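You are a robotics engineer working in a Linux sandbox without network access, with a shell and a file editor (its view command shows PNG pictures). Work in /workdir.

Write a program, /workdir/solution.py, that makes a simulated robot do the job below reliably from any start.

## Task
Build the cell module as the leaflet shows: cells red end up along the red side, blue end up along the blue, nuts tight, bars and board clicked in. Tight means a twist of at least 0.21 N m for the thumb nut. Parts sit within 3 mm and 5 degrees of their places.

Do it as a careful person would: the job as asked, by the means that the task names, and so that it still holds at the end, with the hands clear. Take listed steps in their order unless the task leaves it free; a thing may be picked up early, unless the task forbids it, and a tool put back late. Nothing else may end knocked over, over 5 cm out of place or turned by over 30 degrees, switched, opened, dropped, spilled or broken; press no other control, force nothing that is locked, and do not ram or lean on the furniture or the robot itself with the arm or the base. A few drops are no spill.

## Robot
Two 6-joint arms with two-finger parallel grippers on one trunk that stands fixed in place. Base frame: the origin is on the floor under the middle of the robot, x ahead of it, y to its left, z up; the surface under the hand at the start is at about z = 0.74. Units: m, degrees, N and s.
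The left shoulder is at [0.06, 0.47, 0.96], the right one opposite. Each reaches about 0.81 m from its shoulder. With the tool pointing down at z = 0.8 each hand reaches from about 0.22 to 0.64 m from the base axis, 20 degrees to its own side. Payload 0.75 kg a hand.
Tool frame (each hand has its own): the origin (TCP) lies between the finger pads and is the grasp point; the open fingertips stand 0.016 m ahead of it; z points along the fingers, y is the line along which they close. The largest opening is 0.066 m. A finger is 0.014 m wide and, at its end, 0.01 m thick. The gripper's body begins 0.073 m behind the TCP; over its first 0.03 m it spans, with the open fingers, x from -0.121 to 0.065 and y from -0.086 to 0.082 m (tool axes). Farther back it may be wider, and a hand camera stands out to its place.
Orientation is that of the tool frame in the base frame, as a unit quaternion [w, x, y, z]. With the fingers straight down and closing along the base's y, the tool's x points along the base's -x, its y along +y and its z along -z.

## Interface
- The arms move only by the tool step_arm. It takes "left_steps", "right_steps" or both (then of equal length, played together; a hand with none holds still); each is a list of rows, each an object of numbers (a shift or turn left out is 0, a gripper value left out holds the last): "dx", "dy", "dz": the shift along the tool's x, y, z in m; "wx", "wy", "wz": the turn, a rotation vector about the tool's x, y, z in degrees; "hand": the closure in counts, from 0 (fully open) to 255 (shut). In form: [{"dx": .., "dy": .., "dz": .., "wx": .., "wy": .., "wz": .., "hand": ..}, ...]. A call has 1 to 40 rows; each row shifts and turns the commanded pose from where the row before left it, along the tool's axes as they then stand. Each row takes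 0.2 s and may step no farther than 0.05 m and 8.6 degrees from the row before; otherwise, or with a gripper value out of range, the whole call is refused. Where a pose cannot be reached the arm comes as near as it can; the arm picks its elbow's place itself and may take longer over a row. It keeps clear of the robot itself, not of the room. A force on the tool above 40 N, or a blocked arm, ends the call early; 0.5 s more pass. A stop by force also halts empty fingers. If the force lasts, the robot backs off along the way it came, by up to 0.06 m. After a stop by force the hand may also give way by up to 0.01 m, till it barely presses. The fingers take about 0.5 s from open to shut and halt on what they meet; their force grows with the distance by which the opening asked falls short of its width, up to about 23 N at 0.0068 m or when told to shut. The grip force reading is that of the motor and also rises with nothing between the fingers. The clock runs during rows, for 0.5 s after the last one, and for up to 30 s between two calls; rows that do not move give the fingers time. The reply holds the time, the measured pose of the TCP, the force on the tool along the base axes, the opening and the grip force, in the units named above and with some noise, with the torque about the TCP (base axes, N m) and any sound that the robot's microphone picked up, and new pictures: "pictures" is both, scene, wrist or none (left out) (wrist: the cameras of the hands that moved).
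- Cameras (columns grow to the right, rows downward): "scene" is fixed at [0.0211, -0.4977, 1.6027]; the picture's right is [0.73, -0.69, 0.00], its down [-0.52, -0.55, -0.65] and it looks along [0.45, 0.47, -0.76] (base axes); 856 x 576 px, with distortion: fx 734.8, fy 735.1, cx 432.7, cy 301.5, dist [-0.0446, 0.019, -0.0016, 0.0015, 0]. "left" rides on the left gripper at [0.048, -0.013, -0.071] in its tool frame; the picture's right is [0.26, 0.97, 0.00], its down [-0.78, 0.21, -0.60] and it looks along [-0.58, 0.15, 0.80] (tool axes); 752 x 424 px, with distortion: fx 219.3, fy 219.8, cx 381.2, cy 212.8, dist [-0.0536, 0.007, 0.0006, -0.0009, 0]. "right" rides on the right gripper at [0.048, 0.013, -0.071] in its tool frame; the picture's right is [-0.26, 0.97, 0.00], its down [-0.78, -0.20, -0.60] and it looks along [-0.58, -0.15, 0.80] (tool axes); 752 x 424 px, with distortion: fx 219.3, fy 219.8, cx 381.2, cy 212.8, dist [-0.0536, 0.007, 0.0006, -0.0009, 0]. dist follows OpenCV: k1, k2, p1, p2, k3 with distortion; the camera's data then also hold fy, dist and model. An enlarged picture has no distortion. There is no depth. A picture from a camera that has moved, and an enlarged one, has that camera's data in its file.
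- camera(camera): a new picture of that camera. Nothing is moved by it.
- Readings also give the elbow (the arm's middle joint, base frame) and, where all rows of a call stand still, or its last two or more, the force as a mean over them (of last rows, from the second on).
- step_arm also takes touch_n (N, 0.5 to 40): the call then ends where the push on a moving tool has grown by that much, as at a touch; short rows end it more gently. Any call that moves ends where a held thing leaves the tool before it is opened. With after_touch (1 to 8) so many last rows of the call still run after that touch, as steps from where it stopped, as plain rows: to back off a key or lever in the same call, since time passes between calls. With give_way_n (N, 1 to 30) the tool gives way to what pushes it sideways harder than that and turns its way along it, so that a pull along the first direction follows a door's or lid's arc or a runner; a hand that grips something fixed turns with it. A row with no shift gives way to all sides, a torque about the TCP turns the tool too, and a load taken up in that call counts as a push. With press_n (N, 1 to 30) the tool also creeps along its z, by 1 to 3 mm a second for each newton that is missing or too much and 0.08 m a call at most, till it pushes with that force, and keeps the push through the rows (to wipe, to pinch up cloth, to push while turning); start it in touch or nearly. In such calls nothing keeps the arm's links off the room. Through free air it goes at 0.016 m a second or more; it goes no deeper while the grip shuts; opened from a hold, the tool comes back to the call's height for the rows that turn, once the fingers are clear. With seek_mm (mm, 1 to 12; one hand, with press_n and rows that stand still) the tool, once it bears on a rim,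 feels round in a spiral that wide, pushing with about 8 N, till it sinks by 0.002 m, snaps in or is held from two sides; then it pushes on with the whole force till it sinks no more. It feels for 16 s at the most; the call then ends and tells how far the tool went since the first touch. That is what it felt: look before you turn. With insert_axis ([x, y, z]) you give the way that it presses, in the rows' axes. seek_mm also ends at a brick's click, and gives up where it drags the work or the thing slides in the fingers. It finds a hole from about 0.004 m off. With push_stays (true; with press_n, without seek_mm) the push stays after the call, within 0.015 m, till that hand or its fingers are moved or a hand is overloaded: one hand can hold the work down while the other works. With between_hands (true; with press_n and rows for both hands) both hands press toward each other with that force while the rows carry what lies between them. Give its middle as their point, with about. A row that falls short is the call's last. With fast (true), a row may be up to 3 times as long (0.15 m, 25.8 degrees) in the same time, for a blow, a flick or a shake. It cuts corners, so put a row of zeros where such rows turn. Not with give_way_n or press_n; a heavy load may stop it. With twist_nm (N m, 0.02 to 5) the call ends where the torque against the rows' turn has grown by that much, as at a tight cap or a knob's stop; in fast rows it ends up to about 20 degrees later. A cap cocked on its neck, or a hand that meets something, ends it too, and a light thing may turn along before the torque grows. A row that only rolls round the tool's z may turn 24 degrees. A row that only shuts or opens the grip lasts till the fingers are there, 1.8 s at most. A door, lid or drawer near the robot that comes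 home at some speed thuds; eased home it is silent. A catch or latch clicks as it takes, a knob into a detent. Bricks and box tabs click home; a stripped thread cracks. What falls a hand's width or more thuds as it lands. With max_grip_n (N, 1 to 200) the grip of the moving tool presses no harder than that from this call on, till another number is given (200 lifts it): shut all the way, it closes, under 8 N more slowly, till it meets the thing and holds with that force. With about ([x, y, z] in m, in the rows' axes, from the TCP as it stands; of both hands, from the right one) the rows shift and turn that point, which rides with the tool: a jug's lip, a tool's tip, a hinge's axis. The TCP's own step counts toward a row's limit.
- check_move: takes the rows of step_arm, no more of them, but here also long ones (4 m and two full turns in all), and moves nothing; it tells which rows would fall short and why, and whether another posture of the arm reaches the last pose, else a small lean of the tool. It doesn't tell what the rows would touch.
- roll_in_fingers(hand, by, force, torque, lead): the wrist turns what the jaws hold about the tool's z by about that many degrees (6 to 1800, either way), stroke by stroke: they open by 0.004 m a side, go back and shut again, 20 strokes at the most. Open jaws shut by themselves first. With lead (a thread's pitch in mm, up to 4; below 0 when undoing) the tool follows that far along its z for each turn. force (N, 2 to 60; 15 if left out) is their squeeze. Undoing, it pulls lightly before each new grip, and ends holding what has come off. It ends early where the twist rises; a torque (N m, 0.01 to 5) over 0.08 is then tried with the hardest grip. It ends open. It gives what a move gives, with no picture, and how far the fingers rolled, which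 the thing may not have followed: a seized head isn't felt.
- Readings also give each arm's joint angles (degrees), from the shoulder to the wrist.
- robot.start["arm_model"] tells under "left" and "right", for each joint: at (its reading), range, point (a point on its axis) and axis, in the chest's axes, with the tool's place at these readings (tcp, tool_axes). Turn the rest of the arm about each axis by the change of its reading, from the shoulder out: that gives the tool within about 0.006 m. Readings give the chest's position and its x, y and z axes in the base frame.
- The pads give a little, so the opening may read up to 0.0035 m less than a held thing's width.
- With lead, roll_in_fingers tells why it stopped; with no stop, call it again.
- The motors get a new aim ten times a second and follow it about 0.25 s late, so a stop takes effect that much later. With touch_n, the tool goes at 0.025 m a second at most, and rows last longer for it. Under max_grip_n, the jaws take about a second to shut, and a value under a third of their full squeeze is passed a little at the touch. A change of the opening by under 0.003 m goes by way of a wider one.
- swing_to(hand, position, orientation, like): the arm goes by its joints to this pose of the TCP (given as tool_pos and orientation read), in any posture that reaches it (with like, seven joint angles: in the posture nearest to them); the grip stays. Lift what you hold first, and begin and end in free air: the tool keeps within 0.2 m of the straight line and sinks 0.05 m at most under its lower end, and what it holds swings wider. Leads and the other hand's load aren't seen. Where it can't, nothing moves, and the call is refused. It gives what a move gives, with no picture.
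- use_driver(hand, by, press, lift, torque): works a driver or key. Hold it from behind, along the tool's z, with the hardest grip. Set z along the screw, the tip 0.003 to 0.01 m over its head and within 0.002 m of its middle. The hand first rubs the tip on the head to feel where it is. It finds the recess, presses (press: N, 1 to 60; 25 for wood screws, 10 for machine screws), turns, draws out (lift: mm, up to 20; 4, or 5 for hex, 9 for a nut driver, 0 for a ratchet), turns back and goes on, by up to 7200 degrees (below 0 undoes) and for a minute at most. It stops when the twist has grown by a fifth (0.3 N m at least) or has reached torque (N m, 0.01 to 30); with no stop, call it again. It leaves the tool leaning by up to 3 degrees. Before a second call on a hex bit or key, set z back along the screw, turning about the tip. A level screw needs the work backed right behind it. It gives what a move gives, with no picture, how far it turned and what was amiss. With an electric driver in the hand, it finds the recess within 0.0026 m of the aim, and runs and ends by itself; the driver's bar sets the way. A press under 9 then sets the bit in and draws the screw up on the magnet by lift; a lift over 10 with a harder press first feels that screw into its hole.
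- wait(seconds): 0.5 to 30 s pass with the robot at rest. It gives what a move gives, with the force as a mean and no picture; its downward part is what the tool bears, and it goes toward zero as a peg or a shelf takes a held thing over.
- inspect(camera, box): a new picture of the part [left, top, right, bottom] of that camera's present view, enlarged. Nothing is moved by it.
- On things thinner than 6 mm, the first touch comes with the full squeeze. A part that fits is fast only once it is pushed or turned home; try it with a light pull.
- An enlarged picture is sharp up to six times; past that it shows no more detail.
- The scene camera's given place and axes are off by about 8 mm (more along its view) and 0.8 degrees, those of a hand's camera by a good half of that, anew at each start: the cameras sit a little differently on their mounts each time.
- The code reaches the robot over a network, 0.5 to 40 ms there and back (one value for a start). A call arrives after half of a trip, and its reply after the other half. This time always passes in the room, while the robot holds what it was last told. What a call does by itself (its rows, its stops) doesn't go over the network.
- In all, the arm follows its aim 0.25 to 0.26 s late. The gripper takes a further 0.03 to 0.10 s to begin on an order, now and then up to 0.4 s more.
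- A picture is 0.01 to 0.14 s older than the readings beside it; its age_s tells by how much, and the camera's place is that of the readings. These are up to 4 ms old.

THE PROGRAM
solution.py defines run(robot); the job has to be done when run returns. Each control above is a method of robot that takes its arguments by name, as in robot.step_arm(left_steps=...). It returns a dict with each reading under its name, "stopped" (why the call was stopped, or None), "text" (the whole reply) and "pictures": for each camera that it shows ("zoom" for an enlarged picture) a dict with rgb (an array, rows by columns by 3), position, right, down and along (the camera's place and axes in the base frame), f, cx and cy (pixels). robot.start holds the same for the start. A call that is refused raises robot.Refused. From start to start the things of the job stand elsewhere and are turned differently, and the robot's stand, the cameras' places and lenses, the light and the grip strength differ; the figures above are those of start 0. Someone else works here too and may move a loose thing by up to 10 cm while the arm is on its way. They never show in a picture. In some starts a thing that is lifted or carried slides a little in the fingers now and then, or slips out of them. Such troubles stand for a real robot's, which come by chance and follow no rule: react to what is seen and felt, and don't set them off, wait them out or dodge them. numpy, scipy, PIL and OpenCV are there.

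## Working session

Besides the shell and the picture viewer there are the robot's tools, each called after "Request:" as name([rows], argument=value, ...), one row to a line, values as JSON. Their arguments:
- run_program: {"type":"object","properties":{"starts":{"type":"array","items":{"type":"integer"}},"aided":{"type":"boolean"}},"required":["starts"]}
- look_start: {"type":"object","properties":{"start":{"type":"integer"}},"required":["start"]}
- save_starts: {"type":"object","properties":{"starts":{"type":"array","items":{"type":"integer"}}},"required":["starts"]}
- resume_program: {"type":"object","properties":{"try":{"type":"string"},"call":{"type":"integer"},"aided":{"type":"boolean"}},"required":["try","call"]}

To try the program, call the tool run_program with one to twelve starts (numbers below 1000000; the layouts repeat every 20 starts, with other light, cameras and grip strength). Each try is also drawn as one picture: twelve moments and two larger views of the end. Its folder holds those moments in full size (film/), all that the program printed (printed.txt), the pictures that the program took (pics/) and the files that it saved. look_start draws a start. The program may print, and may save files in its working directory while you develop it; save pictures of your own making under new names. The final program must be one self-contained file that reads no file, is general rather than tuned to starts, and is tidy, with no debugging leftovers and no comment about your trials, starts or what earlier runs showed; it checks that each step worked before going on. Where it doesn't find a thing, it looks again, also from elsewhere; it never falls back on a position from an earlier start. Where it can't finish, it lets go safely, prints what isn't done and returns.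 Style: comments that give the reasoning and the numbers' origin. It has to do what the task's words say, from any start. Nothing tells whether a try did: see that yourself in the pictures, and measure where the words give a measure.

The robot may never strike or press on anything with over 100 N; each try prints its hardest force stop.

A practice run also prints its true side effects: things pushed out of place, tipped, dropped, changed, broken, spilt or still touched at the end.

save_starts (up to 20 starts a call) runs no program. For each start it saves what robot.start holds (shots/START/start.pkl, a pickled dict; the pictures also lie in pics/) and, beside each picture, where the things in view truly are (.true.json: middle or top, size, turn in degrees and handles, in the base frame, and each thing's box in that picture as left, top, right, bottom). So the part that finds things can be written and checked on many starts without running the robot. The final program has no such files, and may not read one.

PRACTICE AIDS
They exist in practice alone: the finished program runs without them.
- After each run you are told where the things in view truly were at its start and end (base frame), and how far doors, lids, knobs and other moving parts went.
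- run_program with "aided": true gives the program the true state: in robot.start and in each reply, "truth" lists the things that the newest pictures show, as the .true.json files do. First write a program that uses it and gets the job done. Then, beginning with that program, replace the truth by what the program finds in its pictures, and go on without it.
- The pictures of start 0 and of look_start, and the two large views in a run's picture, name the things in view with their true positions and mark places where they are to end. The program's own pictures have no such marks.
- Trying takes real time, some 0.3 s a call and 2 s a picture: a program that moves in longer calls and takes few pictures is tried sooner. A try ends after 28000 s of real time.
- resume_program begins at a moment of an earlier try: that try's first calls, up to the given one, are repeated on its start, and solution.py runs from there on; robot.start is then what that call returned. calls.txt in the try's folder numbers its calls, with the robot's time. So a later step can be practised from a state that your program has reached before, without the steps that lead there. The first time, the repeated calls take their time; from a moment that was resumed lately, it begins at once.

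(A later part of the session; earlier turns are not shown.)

```bash
cd /workdir; ls; ls dev src runs; wc -l src/*.py; cat solution.py
```

```text
dev
old
pics
runs
shots
solution.py
src
start0
v
dev:
D.pkl
V.pkl
__pycache__
core.py
d1.py
dims.py
ed.py
f1.py
f2.py
fing.pkl
fing.py
harness.py
kin.py
m2.py
meas.py
mock.py
o.py
q1.py
q2.py
s1.py
s2.py
s3.py
s4.py
s5.py
s6.py
sc.pkl
snap.py
t1.py
t2.py
t3.py
t4.py
t5.py
t6.py
t7.py
t8.py
tv.py
vis.py

runs:
002_start1
003_start1
004_start0
005_start1
005_start12
005_start4
005_start9
006_start0
007_start0
007_start13
007_start15
007_start18
007_start2
007_start3
007_start6
007_start9
008_start0
008_start1
008_start3
008_start6
009_start0
009_start1
009_start2
010_start0
010_start1
010_start3
010_start6

src:
p1_geom.py
p2_shapes.py
p3_view.py
p4_kin.py
p5_map.py
p6_eye.py
p7_arm.py
p8_plan.py
p9_job.py
   97 src/p1_geom.py
  179 src/p2_shapes.py
  312 src/p3_view.py
   78 src/p4_kin.py
  314 src/p5_map.py
   70 src/p6_eye.py
  265 src/p7_arm.py
  200 src/p8_plan.py
  311 src/p9_job.py
 1826 total
import sys
sys.path.insert(0,'/workdir/dev')
from harness import *
def run(robot):
    job=begin(robot)
    try:
        job.survey();log('lack',{k:job.world.lacks(k) for k in SHAPES if job.world.lacks(k)})
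        for step in job.steps[:3]:
            for seat in step[:2]:
                for _ in range(8):
                    if seat.part is None:
                        checkpoint(job)
                        try: job.advance(seat)
                        except Trouble as t: log('TROUBLE',t);job.recover()
        checkpoint(job)
    except Exception: log(traceback.format_exc())
```

```bash
cd /workdir; cat src/p1_geom.py src/p2_shapes.py
```

```text
import functools
import itertools

import cv2
import numpy as np
from scipy.spatial.transform import Rotation

cv2.setNumThreads(1)
MM = 1e-3
DEG = np.pi / 180
TABLE = 0.74
EYE = np.eye(3)
UP = EYE[2]
inv = np.linalg.inv
norm = np.linalg.norm


# ---------------------------------------------------------------- poses

def turn(vector):
    return cv2.Rodrigues(np.asarray(vector, float))[0]


def turn_of(matrix):
    return Rotation.from_matrix(matrix).as_rotvec()


def rx(a):
    return turn([a, 0, 0])


def ry(a):
    return turn([0, a, 0])


def rz(a):
    return turn([0, 0, a])


def pose(rotation=EYE, place=(0, 0, 0)):
    m = np.eye(4)
    m[:3, :3], m[:3, 3] = rotation, place
    return m


def shift(x=0.0, y=0.0, z=0.0):
    return pose(EYE, (x, y, z))


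def apply(m, points):
    return np.asarray(points) @ m[:3, :3].T + m[:3, 3]


def nudged(m, d):
    """Pose m shifted by d[:3] and turned by d[3:] about its own origin, in the outer axes."""
    return pose(turn(d[3:]) @ m[:3, :3], m[:3, 3] + d[:3])


def gap(a, b):
    """The nudge that takes pose b to pose a."""
    return np.r_[a[:3, 3] - b[:3, 3], turn_of(a[:3, :3] @ b[:3, :3].T)]


def yaw_of(m):
    return np.arctan2(m[1, 0], m[0, 0])


def first(entry):
    return entry[0]


def wrap(a):
    return (a + np.pi) % (2 * np.pi) - np.pi


def unit(v):
    return v / np.maximum(norm(v, axis=-1, keepdims=True), 1e-12)


def spread(*sigmas):
    return np.diag(np.square(sigmas))


def root(covariance):
    values, vectors = np.linalg.eigh(covariance)
    return vectors * np.sqrt(np.maximum(values, 0))


def carry(lever):
    """Takes a nudge of a rigid body about one point to the same nudge about a point lever away."""
    m = np.eye(6)
    m[:3, 3:] = np.cross(EYE, lever).T
    return m


def both(rotation):
    return np.kron(np.eye(2), rotation)


# ---------------------------------------------------------------- shapes of the parts

WOOD, RED, BLUE, GOLD, GREEN, PAD, BLACK, SLATE, GREY, METAL, WHITE, COPPER, DOT, HIDDEN = range(14)


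class Shape:
    """A part as boxes (colour, x0, x1, y0, y1, z0, z1), upright cylinders (colour, x, y, r, z0, z1)
    and bores (x, y, r, z0, z1) through them, all given in mm, with its origin under its middle."""

    def __init__(self, boxes=(), cylinders=(), bores=()):
        boxes = np.array(boxes, float).reshape(-1, 7)
        cylinders = np.array(cylinders, float).reshape(-1, 6)
        self.colours = np.r_[boxes[:, 0], cylinders[:, 0]].astype(int)
        self.low = np.minimum(boxes[:, 1::2], boxes[:, 2::2]) * MM
        self.high = np.maximum(boxes[:, 1::2], boxes[:, 2::2]) * MM
        self.cylinders = cylinders[:, 1:] * MM
        self.bores = np.array(bores, float).reshape(-1, 5) * MM
        self.points, self.tangents, self.tints = self._edges()
        self.skin = self.edges_from((1, 0.3, 0))[0]
        self.middle = (self.points.min(0) + self.points.max(0)) / 2
        self.radius = norm(self.points - self.middle, axis=1).max() + MM

    def _edges(self):
        points, tangents, tints = [], [], []
        for low, high, colour in zip(self.low, self.high, self.colours):
            for axis in range(3):
                n = int(np.clip((high[axis] - low[axis]) / (3 * MM), 2, 24))
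                for ends in itertools.product((low, high), repeat=2):
                    p = np.empty((n, 3))
                    p[:, axis] = low[axis] + (high[axis] - low[axis]) * (np.arange(n) + 0.5) / n
                    for k in (0, 1):
                        p[:, (axis + 1 + k) % 3] = ends[k][(axis + 1 + k) % 3]
                    points.append(p)
                    tangents.append(np.tile(EYE[axis], (n, 1)))
                    tints += [colour] * n
        colours = [*self.colours[len(self.low):], *[METAL] * len(self.bores)]
        for (x, y, r, z0, z1), colour in zip(np.r_[self.cylinders, self.bores], colours):
            a = np.linspace(0, 2 * np.pi, 28 if r > 8 * MM else 12, endpoint=False) + 0.1
            for z in (z0, z1) if z1 - z0 > 0.5 * MM else (z1,):
                points.append(np.c_[x + r * np.cos(a), y + r * np.sin(a), z + 0 * a])
                tangents.append(np.c_[-np.sin(a), np.cos(a), 0 * a])
                tints += [colour] * len(a)
        return np.concatenate(points), np.concatenate(tangents), np.array(tints)

    def edges_from(self, eye):
        """Points and tangents on the fixed edges and on the cylinders' outlines as seen from eye."""
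        points, tangents = [self.points], [self.tangents]
        for x, y, r, z0, z1 in self.cylinders:
            away = np.hypot(eye[0] - x, eye[1] - y)
            n = int((z1 - z0) / (2.5 * MM))
            if n and away > 1.05 * r:
                z = z0 + (z1 - z0) * (np.arange(n) + 0.5) / n
                for side in (-1, 1):
                    a = np.arctan2(eye[1] - y, eye[0] - x) + side * np.arccos(r / away)
                    points.append(np.c_[x + r * np.cos(a) + 0 * z, y + r * np.sin(a) + 0 * z, z])
                    tangents.append(np.tile(UP, (n, 1)))
        return np.concatenate(points), np.concatenate(tangents)

    @staticmethod
    def _span_in_cylinders(rows, eye, rays):
        ox, oy = eye[0] - rows[:, 0], eye[1] - rows[:, 1]
        a = rays[:, :1] ** 2 + rays[:, 1:2] ** 2
        b = rays[:, :1] * ox + rays[:, 1:2] * oy
        root = np.sqrt(np.maximum(b * b - a * (ox * ox + oy * oy - rows[:, 2] ** 2), 0))
        t0, t1 = (rows[:, 3] - eye[2]) / rays[:, 2:], (rows[:, 4] - eye[2]) / rays[:, 2:]
        return (np.maximum((-b - root) / a, np.minimum(t0, t1)),
                np.minimum((-b + root) / a, np.maximum(t0, t1)))

    def cast(self, eye, rays):
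        """Distance (inf for a miss) and colour of the first surface along each unit ray."""
        rays = np.where(np.abs(rays) < 1e-7, 1e-7, rays)
        enter, leave = self._span_in_cylinders(self.cylinders, eye, rays)
        if len(self.low):
            t0, t1 = (self.low - eye) / rays[:, None], (self.high - eye) / rays[:, None]
            enter = np.c_[np.minimum(t0, t1).max(2), enter]
            leave = np.c_[np.maximum(t0, t1).min(2), leave]
        for start, end in zip(*(t.T for t in self._span_in_cylinders(self.bores, eye, rays))):
            k = np.flatnonzero(end > start)
            inside = (enter[k] > start[k, None] - 1e-6) & (enter[k] < end[k, None])
            enter[k] = np.where(inside, end[k, None], enter[k])
        enter[(enter > leave - 1e-7) | (enter < 0)] = np.inf
        nearest = enter.argmin(1)
        return enter[np.arange(len(rays)), nearest], self.colours[nearest]

    def distance(self, points):
        """How far each point lies outside the part (bores count as solid)."""
        p = points[:, None]
        c = self.cylinders
        to_boxes = norm(np.maximum(np.maximum(self.low - p, p - self.high), 0), axis=2)
        to_cylinders = np.hypot(np.maximum(norm(p[..., :2] - c[:, :2], axis=2) - c[:, 2], 0),
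                                np.maximum(np.maximum(c[:, 3] - p[..., 2], p[..., 2] - c[:, 4]), 0))
        return np.c_[to_boxes, to_cylinders].min(1)


SIDES = (-1, 1)
POLES = ((-1, RED), (1, BLUE))
SOCKETS_X, SOCKETS_Y, STUDS_X, FRAMES_Y, DOT_PITCH = (-39, -13, 13, 39), 24, 70, 27.5, 13.33


def bar_shape(colour):
    return Shape([(COPPER, -50, 50, -7, 7, 0, 3), (colour, -50, 50, -7, 7, 3, 10.4)],
                 [(colour, 0, 0, 6.4, 10.4, 25.6), (COPPER, 0, 0, 2.6, 25.6, 30.5)])


# Sizes as measured on enlarged pictures of the parts. The holders have their red side at -y.
SHAPES = {
    "holder": Shape(
        [(METAL, -85, 85, -45, 45, 0, 5.7)]
        + [(BLACK, -52, 52, s * 10.4, s * 38, 5.7, 18.8) for s in SIDES]
        + [(BLACK, s * 50.5, s * 56, -10.4, 10.4, 5.7, 18.8) for s in SIDES]
        + [(c, -52, 52, s * 38, s * 44.5, 5.7, 18.8) for s, c in POLES],
        [(METAL, s * STUDS_X, 0, 3.9, 5.7, 96) for s in SIDES],
        [(x, s * SOCKETS_Y, 11, 5.7, 18.8) for s in SIDES for x in SOCKETS_X]),
    "top": Shape(
        [(WHITE, -57.6, 57.6, -38.8, 38.8, 8, 12.9), (HIDDEN, -52, 52, -37.3, 37.3, 0, 8),
         (WHITE, -82, 82, -14, 14, 8, 12.9), (WHITE, -25, 25, -6.8, 6.8, 12.9, 31.6),
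         (HIDDEN, -20.8, 20.8, -2.2, 2.2, 31.6, 31.7)]
        + [(c, -53.4, 53.4, s * y, s * (y + 3), 12.9, 17.7) for s, c in POLES for y in (17, 35)]
        + [(c, t * 50.4, t * 53.4, s * 20, s * 35, 12.9, 17.7) for s, c in POLES for t in SIDES],
        [], [(s * STUDS_X, 0, 4.5, 8, 12.9) for s in SIDES]),
    "rack": Shape([(SLATE, -100, 100, -55, 55, 0, 21.7)], [],
                  [(x, s * 27.5, 11.7, 5, 21.7) for x in (-75, -25, 25, 75) for s in SIDES]),
    # An A3 card; it is known by the plan of the module that is printed at its lower right.
    "leaflet": Shape(
        [(HIDDEN, -210, 210, 0, 299, -3, 0), (WHITE, 12, 186, 4, 84, 0, 0.05), (GREY, 34, 164, 10, 77, 0, 0.1),
         (RED, 60, 138.5, 11, 30, 0, 0.2), (BLUE, 60, 138.5, 57, 76, 0, 0.2)],
        [(GOLD, x, 43.5, 12, 0, 0.2) for x in (46.8, 151.8)]),
    # The strip's bevels and upright faces mirror what is near: the pads, and lower down the table.
    "strip": Shape(
        [(WOOD, -50, 50, -10, 10, 0, 18), (HIDDEN, -50, 50, -10, 10, 18, 43), (METAL, -49, 49, -9, 9, 43, 44)]
        + [(PAD, -48, 48, s * 10, s * 12.4, 18, 39.8) for s in SIDES],
        [(DOT, i * DOT_PITCH, 0, 3.4, 44, 44.1) for i in range(-3, 4)]),
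    "red bar": bar_shape(RED),
    "blue bar": bar_shape(BLUE),
    "board": Shape([(GREEN, -20, 20, -2, 2, 0, 35.3), (HIDDEN, -8, 8, -3.7, 3.7, 9, 28.3)]),
    "stand": Shape([(SLATE, -34, 34, -20, 20, 0, 4.9)]
                   + [(SLATE, -26, 26, s * 2.5, s * 8, 4.9, 15) for s in SIDES]
                   + [(SLATE, s * 20.5, s * 26, -2.5, 2.5, 4.9, 15) for s in SIDES]),
    "nut": Shape([], [(GOLD, 0, 0, 15.2, 5.4, 18.4), (HIDDEN, 0, 0, 12, 0, 5.4),
                      (HIDDEN, 0, 0, 4.5, 18.4, 18.5)]),
    "cell": Shape([], [(BLUE, 0, 0, 10.35, 0.3, 13.2), (GREY, 0, 0, 10.35, 13.2, 56.5), (RED, 0, 0, 10.35, 56.5, 69.7),
                       (METAL, 0, 0, 4.6, 69.7, 69.8), (METAL, 0, 0, 7, 0.2, 0.3)]),
}
# From nearby, a cell's bare chamfers show as well.
CLOSE_UPS = {"cell": Shape([], [
    (BLUE, 0, 0, 10.45, 1, 13.2), (GREY, 0, 0, 10.45, 13.2, 56.5), (RED, 0, 0, 10.45, 56.5, 69),
    (GREY, 0, 0, 10.4, 0.8, 69.2), (GREY, 0, 0, 9.85, 0.3, 69.7),
    (BLUE, 0, 0, 9.2, 0, 0.3), (GREY, 0, 0, 7, -0.1, 0), (RED, 0, 0, 9.2, 69.7, 70), (GREY, 0, 0, 4.6, 70, 70.1)])}
# Rows of like features also fit one place along.
PITCHES = {"strip": DOT_PITCH * MM}
COUNTS = {kind: {"cell": 8, "nut": 2}.get(kind, 1) for kind in SHAPES}
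ROUND = ("cell", "nut")
CELL_LENGTH = 70 * MM
RACK_FLOOR = 5 * MM
BACKDROP = Shape([(GREY, -900, 900, -900, 900, 0, 1)])
COLLAR = Shape([(SLATE, -30, 30, -15, 15, 0, 15)])


def lying(rotation, height):
    return pose(rotation, (0, 0, height * MM))


# The ways a part can rest on the table, the one in which it is laid out first, each with the colour
# that gives it away and a point (mm, in the part's frame) where that colour shows from above.
RESTS = {
    "leaflet": [(lying(rx(60 * DEG), 2), BLUE, (99, 66, 0))],
    "holder": [(shift(), RED, (0, -41, 19))],
    "top": [(shift(), RED, (0, -36, 18))],
    "rack": [(shift(), SLATE, (0, 0, 22))],
    "strip": [(shift(), PAD, (0, 11, 36)), (lying(rx(90 * DEG), 11), PAD, (0, 12, 28))],
    "red bar": [(shift(), RED, (25, 0, 10)), (lying(rx(90 * DEG), 7), RED, (25, 7, 7))],
    "blue bar": [(shift(), BLUE, (25, 0, 10)), (lying(rx(90 * DEG), 7), BLUE, (25, 7, 7))],
    "board": [(lying(EYE, 6), GREEN, (14, 0, 33)), (lying(rx(90 * DEG), 3.5), GREEN, (14, 2, 18))],
    "nut": [(shift(), GOLD, (0, 0, 18)), (lying(rx(180 * DEG), 18.5), GOLD, (0, 0, 5))],
    "cell": [(shift(), RED, (0, 0, 68)), (lying(rx(180 * DEG), 70), BLUE, (0, 0, 2)),
             (lying(rx(90 * DEG), 10.5), RED, (0, 8, 63))],
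}
```

```bash
cd /workdir; cat src/p3_view.py src/p4_kin.py
```

```text
# ---------------------------------------------------------------- pictures

# Each colour as a mean and a spread of (log red/green, log blue/green, log brightness), all taken
# against the bare table in the same picture, which cancels exposure and colour cast.
LOOKS = np.array([
    [0.00, 0.00, -0.12, 0.03, 0.035, 0.24],   # WOOD
    [0.82, 0.05, -0.58, 0.25, 0.10, 0.38],    # RED
    [-0.35, 0.56, -0.60, 0.16, 0.13, 0.38],   # BLUE
    [0.11, -0.58, -0.28, 0.10, 0.16, 0.40],   # GOLD
    [-0.61, -0.33, -1.10, 0.16, 0.16, 0.35],  # GREEN
    [-0.25, 0.25, -0.48, 0.06, 0.07, 0.28],   # PAD
    [-0.04, 0.14, -1.35, 0.09, 0.11, 0.38],   # BLACK
    [-0.05, 0.15, -0.80, 0.06, 0.07, 0.32],   # SLATE
    [-0.05, 0.14, -0.72, 0.06, 0.07, 0.36],   # GREY
    [-0.06, 0.13, 0.02, 0.06, 0.07, 0.35],    # METAL
    [-0.05, 0.10, 0.08, 0.05, 0.05, 0.20],    # WHITE
    [0.32, -0.18, -0.50, 0.18, 0.16, 0.40],   # COPPER
    [-0.04, 0.13, -0.85, 0.08, 0.10, 0.30],   # DOT
    [0.00, 0.00, 0.00, 1.00, 1.00, 1.00],     # HIDDEN: shaded recesses, never matched
], np.float32)
_CONTRAST = norm((LOOKS[:, None, :3] - LOOKS[:, :3]) / np.hypot(LOOKS[:, None, 3:], LOOKS[:, 3:]), axis=2)
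DISTINCT = _CONTRAST > 1.3
DISTINCT[HIDDEN] = DISTINCT[:, HIDDEN] = False


def features(rgb):
    logs = np.log(np.maximum(rgb, 0) + 0.06)
    return np.stack([logs[..., 0] - logs[..., 1], logs[..., 2] - logs[..., 1],
                     np.log(np.maximum(rgb.mean(-1), 0) + 0.06) - 0.058], -1)


def unlikeness(feats, colours):
    look = LOOKS[colours]
    return np.square((feats - look[..., :3]) / look[..., 3:]).sum(-1)


def likeness(feats, colours):
    """1 for a pixel that looks just like the colour, 0.5 at about three spreads from it."""
    return 1 / (1 + np.square(unlikeness(feats, colours) / 9))


class View:
    """One picture as a pinhole camera that stands where the map has the hand's camera."""

    def __init__(self, picture, camera):
        self.camera, self.pose = camera, camera.pose
        self.f, self.centre = picture["f"], np.array([picture["cx"], picture["cy"]])
        self.rgb = np.asarray(picture["rgb"])
        self.size = np.array(self.rgb.shape[1::-1])
        self.free = np.ones(self.rgb.shape[:2], np.uint8)
        if picture.get("dist") is not None:
            k = np.array([[self.f, 0, self.centre[0]], [0, self.f, self.centre[1]], [0, 0, 1]])
            lens = k.copy()
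            lens[1, 1] = picture["fy"]
            maps = cv2.initUndistortRectifyMap(lens, np.asarray(picture["dist"], float), None, k,
                                               tuple(self.size), cv2.CV_32FC1)
            self.rgb = cv2.remap(self.rgb, *maps, cv2.INTER_CUBIC)
        self.wood = np.ones(3, np.float32)
        self.maps, self.backdrop = {}, []

    @property
    def eye(self):
        return self.pose[:3, 3]

    def depth(self, points):
        return (points - self.eye) @ self.pose[:3, 2]

    def scale(self, point):
        """Pixels to the metre at this point."""
        return self.f / max(self.depth(point), 0.03)

    def project(self, points):
        local = (np.asarray(points) - self.eye) @ self.pose[:3, :3]
        return self.centre + self.f * local[..., :2] / np.maximum(local[..., 2:], 5 * MM)

    def rays(self, pixels):
        flat = (np.asarray(pixels) - self.centre) / self.f
        return unit(np.concatenate([flat, np.ones(flat.shape[:-1] + (1,))], -1) @ self.pose[:3, :3].T)

    def onto(self, pixels, height):
        rays = self.rays(pixels)
        return self.eye + rays * (height - self.eye[2]) / np.minimum(rays[..., 2:], -1e-3)

    def shows(self, pixels):
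        at = np.clip(np.rint(pixels), 0, self.size - 1).astype(int)
        inside = ((pixels > 2) & (pixels < self.size - 3)).all(-1)
        return inside & (self.free[at[..., 1], at[..., 0]] > 0)

    def sees(self, points):
        return self.shows(self.project(points)) & (self.depth(points) > 0.02)

    def colours(self, pixels):
        """Colours at a 2-D array of pixels, relative to the table's."""
        at = np.ascontiguousarray(pixels, np.float32)
        return cv2.remap(self.rgb, at, None, cv2.INTER_LINEAR, borderMode=cv2.BORDER_REPLICATE) / self.wood

    def rate(self, points, colours, blur):
        """How much the picture, blurred by so many pixels, has these colours at these points.
        What it doesn't show counts as undecided."""
        if not self.maps:
            small = cv2.resize(self.rgb, None, fx=0.5, fy=0.5, interpolation=cv2.INTER_AREA)
            feats = features(small / self.wood)
            off = np.stack([unlikeness(feats, c) for c in range(HIDDEN)], -1)
            maps = np.exp((off.min(-1, keepdims=True) - off) / 8) / (1 + np.square(off / 12))
            maps[cv2.resize(self.free, small.shape[1::-1], interpolation=cv2.INTER_NEAREST) == 0] = 0.3
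            maps[[0, -1]] = maps[:, [0, -1]] = 0.3
            self.maps[0] = maps
        level = int(np.clip(np.rint(np.log2(max(blur, 1))), 0, 3))
        if level not in self.maps:
            widened = cv2.dilate(self.maps[0], cv2.getStructuringElement(cv2.MORPH_ELLIPSE, (2 * level + 1,) * 2))
            self.maps[level] = cv2.GaussianBlur(widened, (0, 0), 2 ** level / 2.5)
        maps = self.maps[level]
        at = np.clip(self.project(points) / 2 + 0.25, 0, np.array(maps.shape[1::-1]) - 1).astype(np.int32)
        return maps[at[..., 1], at[..., 0], colours]

    def mask(self, points):
        """Rule out the pixels behind the convex hull of these points."""
        pixels = np.clip(self.project(points), -2e4, 2e4)
        cv2.fillConvexPoly(self.free, cv2.convexHull(np.rint(pixels).astype(np.int32)), 0)

    def balance(self, fallback):
        """Take the table's colour from the warm, bright pixels that look at the work area."""
        grid = np.stack(np.meshgrid(*(np.arange(4, n - 4, 6) for n in self.size)), -1).reshape(-1, 2)
        spot = self.onto(grid, TABLE)
        keep = self.shows(grid) & (np.abs(spot[:, :2] - [0.46, 0]) < [0.24, 0.58]).all(1)
        rgb = self.rgb[grid[keep, 1], grid[keep, 0]].astype(np.float32) + 1
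        red, blue = rgb[:, 0] / rgb[:, 1], rgb[:, 2] / rgb[:, 1]
        rgb = rgb[(red > 0.98) & (red < 1.3) & (blue > 0.65) & (blue < 0.96) & (rgb[:, 1] > 70)]
        enough = len(rgb) > 150
        self.wood = np.median(rgb[rgb[:, 1] >= np.percentile(rgb[:, 1], 40)], 0) if enough else fallback
        return self.wood


class Solid:
    """A shape at a pose."""

    def __init__(self, shape, where):
        self.shape, self.pose = shape, where

    @property
    def middle(self):
        return apply(self.pose, self.shape.middle)

    def distance(self, points):
        return self.shape.distance(apply(inv(self.pose), points))


def first_hits(solids, eye, rays):
    """Distance and colour of what each ray meets first; the table is taken to lie behind all."""
    depth, colour = np.full(len(rays), np.inf), np.full(len(rays), WOOD)
    for solid in solids:
        to = solid.middle - eye
        k = np.flatnonzero(np.square(rays @ to) > to @ to - solid.shape.radius ** 2)
        if len(k):
            d, c = solid.shape.cast(apply(inv(solid.pose), eye), rays[k] @ solid.pose[:3, :3])
            nearer = d < depth[k]
            depth[k[nearer]], colour[k[nearer]] = d[nearer], c[nearer]
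    return depth, colour


class Outline:
    """The visible edges of one solid that have a clearly different colour on either side."""

    def __init__(self, view, solid, others):
        self.view, self.solid = view, solid
        points, tangents = solid.shape.edges_from(apply(inv(solid.pose), view.eye))
        world = apply(solid.pose, points)
        k = np.flatnonzero(view.sees(world))
        depth = first_hits([solid] + others, view.eye, unit(world[k] - view.eye))[0]
        k = k[depth > norm(world[k] - view.eye, axis=1) - 0.6 * MM]
        pixels = view.project(world[k])
        along = unit(view.project(world[k] + 0.1 * MM * tangents[k] @ solid.pose[:3, :3].T) - pixels)
        normals = np.c_[along[:, 1], -along[:, 0]]
        probes = pixels[:, None] + np.array([-2.6, -0.5, 0.5, 2.6])[:, None] * normals[:, None]
        seen = first_hits([solid] + others, view.eye, view.rays(probes.reshape(-1, 2)))[1].reshape(-1, 4)
        good = (seen[:, 0] == seen[:, 1]) & (seen[:, 2] == seen[:, 3]) & DISTINCT[seen[:, 1], seen[:, 2]]
        self.points, self.normals, self.colours = points[k[good]], normals[good], seen[good, 1:3]
        self.found, self.weights = pixels[good], np.zeros(good.sum())

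    def match(self, reach):
        """Seek each edge along its normal, up to reach pixels from where it should lie."""
        view = self.view
        pixels = view.project(apply(self.solid.pose, self.points))
        steps = np.arange(-reach - 3, reach + 4)
        line = pixels[:, None] + steps[:, None] * self.normals[:, None]
        along = self.normals[:, None, ::-1] * [0.7, -0.7]
        rgb = (view.colours(line + along) + view.colours(line - along)) / 2
        before, after = features((rgb[:, :-6] + rgb[:, 1:-5]) / 2), features((rgb[:, 5:-1] + rgb[:, 6:]) / 2)
        a, b = self.colours[:, :1], self.colours[:, 1:]
        # What should be table may as well be floor, shadow or an arm, so it need not look like wood.
        fits = (np.maximum(likeness(before, a), 0.4 * (a == WOOD))
                * np.maximum(likeness(after, b), 0.4 * (b == WOOD)))
        scale = np.hypot(LOOKS[a, 3:], LOOKS[b, 3:])
        wanted = (LOOKS[b, :3] - LOOKS[a, :3]) / scale
        change = ((after - before) / scale * wanted).sum(-1) / np.square(wanted).sum(-1)
        steep = norm(rgb[:, 4:-2] - rgb[:, 2:-4], axis=2)
        score = fits * np.clip(change / 0.7, 0, 1) * np.minimum(steep / 0.12, 1) * view.shows(line[:, 3:-3])
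        best = (score * (1 + 0.3 * np.sqrt(steep)) / (1 + 0.5 * np.square(steps[3:-3] / reach))).argmax(1)
        rows = np.arange(len(pixels))
        near = rgb[rows[:, None], best[:, None] + np.arange(7)] ** GAMMA
        slope = np.square(np.maximum((np.diff(near, axis=1) * (near[:, 5:6] - near[:, 1:2])).sum(-1), 0))
        offset = steps[best] + slope @ (np.arange(6) + 0.5) / (slope.sum(1) + 1e-12)
        self.found = pixels + offset[:, None] * self.normals
        self.weights = np.where(score[rows, best] > 0.2, score[rows, best], 0)

    def misses(self):
        """Pixel error of each edge, with its derivatives by a nudge of the solid."""
        view = self.view
        world = apply(self.solid.pose, self.points)
        pixels = view.project(world)
        slant = ((pixels - view.centre) * self.normals).sum(1)
        grad = np.c_[view.f * self.normals, -slant] @ view.pose[:3, :3].T / view.depth(world)[:, None]
        return (((self.found - pixels) * self.normals).sum(1),
                np.c_[grad, np.cross(world - self.solid.pose[:3, 3], grad)])

    def agreement(self):
        """The share of the edges that were found within 1.5 pixels or about half a millimetre."""
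        if not len(self.points):
            return 0.0
        near = max(1.5, 0.55 * MM * self.view.scale(apply(self.solid.pose, self.points.mean(0))))
        return np.mean((self.weights > 0) & (np.abs(self.misses()[0]) < near))


GAMMA = 1.0
FEWEST_EDGES = 12


def fit(view, solid, doubt, others, outline_type=Outline, guess=None):
    """Move the solid within its doubt till its edges lie on the picture's.

    Returns the outline, and the picture's evidence on the nudge from the solid's first pose as an
    information matrix and vector."""
    home, basis = solid.pose, root(doubt)
    if guess is not None:
        x = np.linalg.lstsq(basis, gap(guess, home), rcond=None)[0]
    else:
        x = align(view, solid, basis, others) if outline_type is Outline else np.zeros(6)
    solid.pose = nudged(home, basis @ x)
    for reach in (8, 4, 3, 2) if outline_type is Outline else (40, 25, 14, 8, 4, 3, 2):
        if reach in (40, 8, 3):
            outline = outline_type(view, solid, others)
        if len(outline.points) < FEWEST_EDGES:
            return outline, np.zeros((6, 6)), np.zeros(6)
        outline.match(reach)
        for width in (0.6 * reach, 0.35 * reach, 0.25 * reach):
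            miss, jacobian = outline.misses()
            w = outline.weights / (1 + np.square(miss / max(width, 0.6)))
            # Neighbouring edge points err alike, so a solid counts as 40 points at most.
            w *= 40 / max(outline.weights.sum(), 40) / max(0.15 * reach, 0.45) ** 2
            information = jacobian.T @ (jacobian * w[:, None])
            evidence = jacobian.T @ (w * miss) + information @ basis @ x
            x = np.linalg.solve(np.eye(6) + basis.T @ information @ basis, basis.T @ evidence)
            solid.pose = nudged(home, basis @ x)
    return outline, information, evidence


class Swatches:
    """Some visible points well inside each colour of a solid and of the table round it."""

    def __init__(self, solid, others, eye, count, ground=True):
        rng = np.random.default_rng(0)
        edges = solid.shape.points[solid.shape.tints != HIDDEN]
        near = apply(solid.pose, edges[rng.integers(len(edges), size=400)])
        rays = unit(near + rng.normal(0, 5 * MM, near.shape) - eye)
        depth, colour = first_hits([solid], eye, rays)
        keep = (first_hits(others, eye, rays)[0] >= depth) & (colour != HIDDEN) & (ground | (colour != WOOD))
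        depth = np.where(colour == WOOD, norm(near - eye, axis=1), depth)
        points, colour = (eye + rays * depth[:, None])[keep], colour[keep]
        # The vivid colours come in stripes only 3 mm wide; the others leave more room.
        margin = np.where((colour >= RED) & (colour <= PAD), 0.7 * MM, 1.6 * MM)
        for step in (1, 1, 1), (1, -1, -1), (-1, 1, -1), (-1, -1, 1):
            colour[first_hits([solid], eye, unit(points + np.outer(margin, step) - eye))[1] != colour] = HIDDEN
        groups = [np.flatnonzero(colour == c)[:count] for c in range(HIDDEN) if (colour == c).sum() > 2]
        k = np.concatenate(groups + [np.zeros(0, int)])
        self.points, self.colours = points[k], colour[k]
        member = self.colours[:, None] == np.unique(self.colours)
        self.means = member / np.maximum(member.sum(0), 1)

    def score(self, rates):
        """Every colour has to be there, so their shares count by their geometric mean."""
        return np.exp(np.log(rates @ self.means + 0.02).sum(-1) / max(self.means.shape[1], 2))

    def merit(self, view):
        """The score over the points that a picture shows."""
        shown = view.sees(self.points)
        weights = self.means * shown[:, None]
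        weights = weights[:, np.count_nonzero(weights, axis=0) > 2]
        shares = view.rate(self.points, self.colours, 1) @ weights / weights.sum(0)
        return np.exp(np.log(shares + 0.02).mean()) if len(shares) else 0.5


def align(view, solid, basis, others):
    """Rough search by colour, for errors too large for the edges: it draws nudges from the doubt,
    keeps the best, and draws again round them. Returns the best in units of the basis."""
    rng = np.random.default_rng(0)
    mean, width = np.zeros(6), np.eye(6) * 1.2
    reach = (norm(basis[:3]) + solid.shape.radius * norm(basis[3:])) * view.scale(solid.middle)
    if reach < 3:
        return mean
    swatches = Swatches(solid, others, view.eye, 30)
    arms = (swatches.points - solid.pose[:3, 3]).T
    for blur, draws in ((4, 1500), (2, 500), (1, 400), (1, 300))[int(reach < 10):]:
        x = mean + rng.normal(size=(draws, 6)) @ width.T
        d = x @ basis.T
        moved = (Rotation.from_rotvec(d[:, 3:]).as_matrix() @ arms).transpose(0, 2, 1)
        score = swatches.score(view.rate(moved + solid.pose[:3, 3] + d[:, None, :3], swatches.colours, blur))
        best = x[np.argsort(0.006 * np.square(x).sum(1) - score)[:16]]
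        mean = best[:4].mean(0) if blur < 4 else best[0]
        width = root(np.cov(best.T) * 0.7 + np.eye(6) * (blur / reach) ** 2)
    return mean


# ---------------------------------------------------------------- the arms' geometry

# Read off robot.start["arm_model"]: each joint's axis, and its place in the frame of the one before.
AXES = (2, 1, 1, 2, 1, 2)
LINKS = ((0, 0, 0), (0, 0, 0), (0.05955, 0, 0.3), (0, 0, 0.2), (0, 0, 0.1), (0, 0, 0.1047))
HAND = 0.095
UPPER_ARM, FOREARM, WRIST_TO_TCP = np.hypot(0.05955, 0.3), 0.3, 0.1047 + HAND
ELBOW_CRANK = np.arctan2(0.05955, 0.3)
DOWN = np.diag([-1.0, 1.0, -1.0])
WIDEST = 0.066
# The fingertips' middle lies this far towards the camera from the tool's axis, as the pictures show.
FINGER_X = 3.4 * MM
HAND_BODY = list(itertools.product((-0.121, 0.065), (-0.086, 0.082), (-0.073, -0.2)))


def frames(q):
    """The frames of the six joints and of the tool, from the shoulder."""
    m, out = np.eye(4), []
    for angle, axis, link in zip(q, AXES, LINKS):
        m = m @ pose(turn(angle * EYE[axis]), link)
        out.append(m)
    return out + [m @ shift(z=HAND)]


def angles(tool):
    """The joint angles, elbow up, for tool poses given from the shoulder; nan beyond reach."""
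    x, y, z = np.moveaxis(tool[..., :3, 3] - WRIST_TO_TCP * tool[..., :3, 2], -1, 0)
    cosine = (x * x + y * y + z * z - UPPER_ARM ** 2 - FOREARM ** 2) / (2 * UPPER_ARM * FOREARM)
    bend, swing = np.arccos(np.where(np.abs(cosine) <= 1, cosine, np.nan)), np.arctan2(y, x)
    lift = np.arctan2(np.hypot(x, y), z) - np.arctan2(FOREARM * np.sin(bend), UPPER_ARM + FOREARM * cosine)
    sin, cos = np.sin(lift + bend), np.cos(lift + bend)
    forearm = np.stack([cos * np.cos(swing), cos * np.sin(swing), -sin, -np.sin(swing), np.cos(swing), 0 * sin,
                        sin * np.cos(swing), sin * np.sin(swing), cos], -1)
    w = forearm.reshape(forearm.shape[:-1] + (3, 3)) @ tool[..., :3, :3]
    return np.stack([swing, lift - ELBOW_CRANK, bend + ELBOW_CRANK, np.arctan2(w[..., 1, 2], w[..., 0, 2]),
                     np.arccos(np.clip(w[..., 2, 2], -1, 1)), np.arctan2(w[..., 2, 1], -w[..., 2, 0])], -1)


def jacobian(links, point):
    """The nudge at a point of the hand for a turn of each joint."""
    axes = np.array([m[:3, axis] for m, axis in zip(links, AXES)])
    return np.c_[np.cross(axes, point - np.array([m[:3, 3] for m in links[:6]])), axes].T


def finger_hulls(opening, margin):
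    """Corners of convex pieces that cover the fingers: each a wedge with a knuckle on the camera's side."""
    hulls = []
    for side in SIDES:
        hulls.append([(FINGER_X + s * (5 * MM + margin + 0.23 * back), side * (opening / 2 + y), 0.016 - back)
                      for back in (-1.5 * margin, 0.075) for s in SIDES
                      for y in (-0.75 * margin, MM + margin + 0.45 * max(back, 0))])
        hulls.append([(FINGER_X + x + margin, side * (opening / 2 + y), z) for y in (-0.5 * margin, 0.036)
                      for x, z in ((0.019, -0.028), (0.027, -0.04), (0.028, -0.06), (0, -0.07), (-0.03, -0.06))])
    return hulls


class FingerOutline(Outline):
    """The edges near the open fingertips that the hand's own camera sees against the table."""

    def __init__(self, view, solid, others):
        self.view, self.solid = view, solid
        back, across = np.linspace(2, 24, 12), np.linspace(-3.5, 3.5, 8)
        half = WIDEST / 2 / MM
        lines = []
        for side in SIDES:
            lines += [(np.c_[-5 - 0.21 * back, side * half + 0 * back, 15 - back], (-1, -side, 0)),
                      (np.c_[5 + 0.21 * back, side * (half + 1 + 0.39 * back), 15 - back], (1, side, 0.5)),
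                      (np.c_[across, side * half + 0 * across, 15 + 0 * across], (0, -side, 0.3))]
        lines = [(line * MM + (FINGER_X, 0, 0), np.array(outward) * MM) for line, outward in lines]
        normals = []
        for line, outward in lines:
            begin, end, out = view.project(apply(solid.pose, [line[0], line[-1], line[0] + outward]))
            normal = unit(end - begin)[::-1] * [1, -1]
            normals += [normal * np.sign(normal @ (out - begin))] * len(line)
        self.points, self.normals = np.concatenate([line for line, _ in lines]), np.array(normals)
        self.colours = np.tile([BLACK, WOOD], (len(normals), 1))
```

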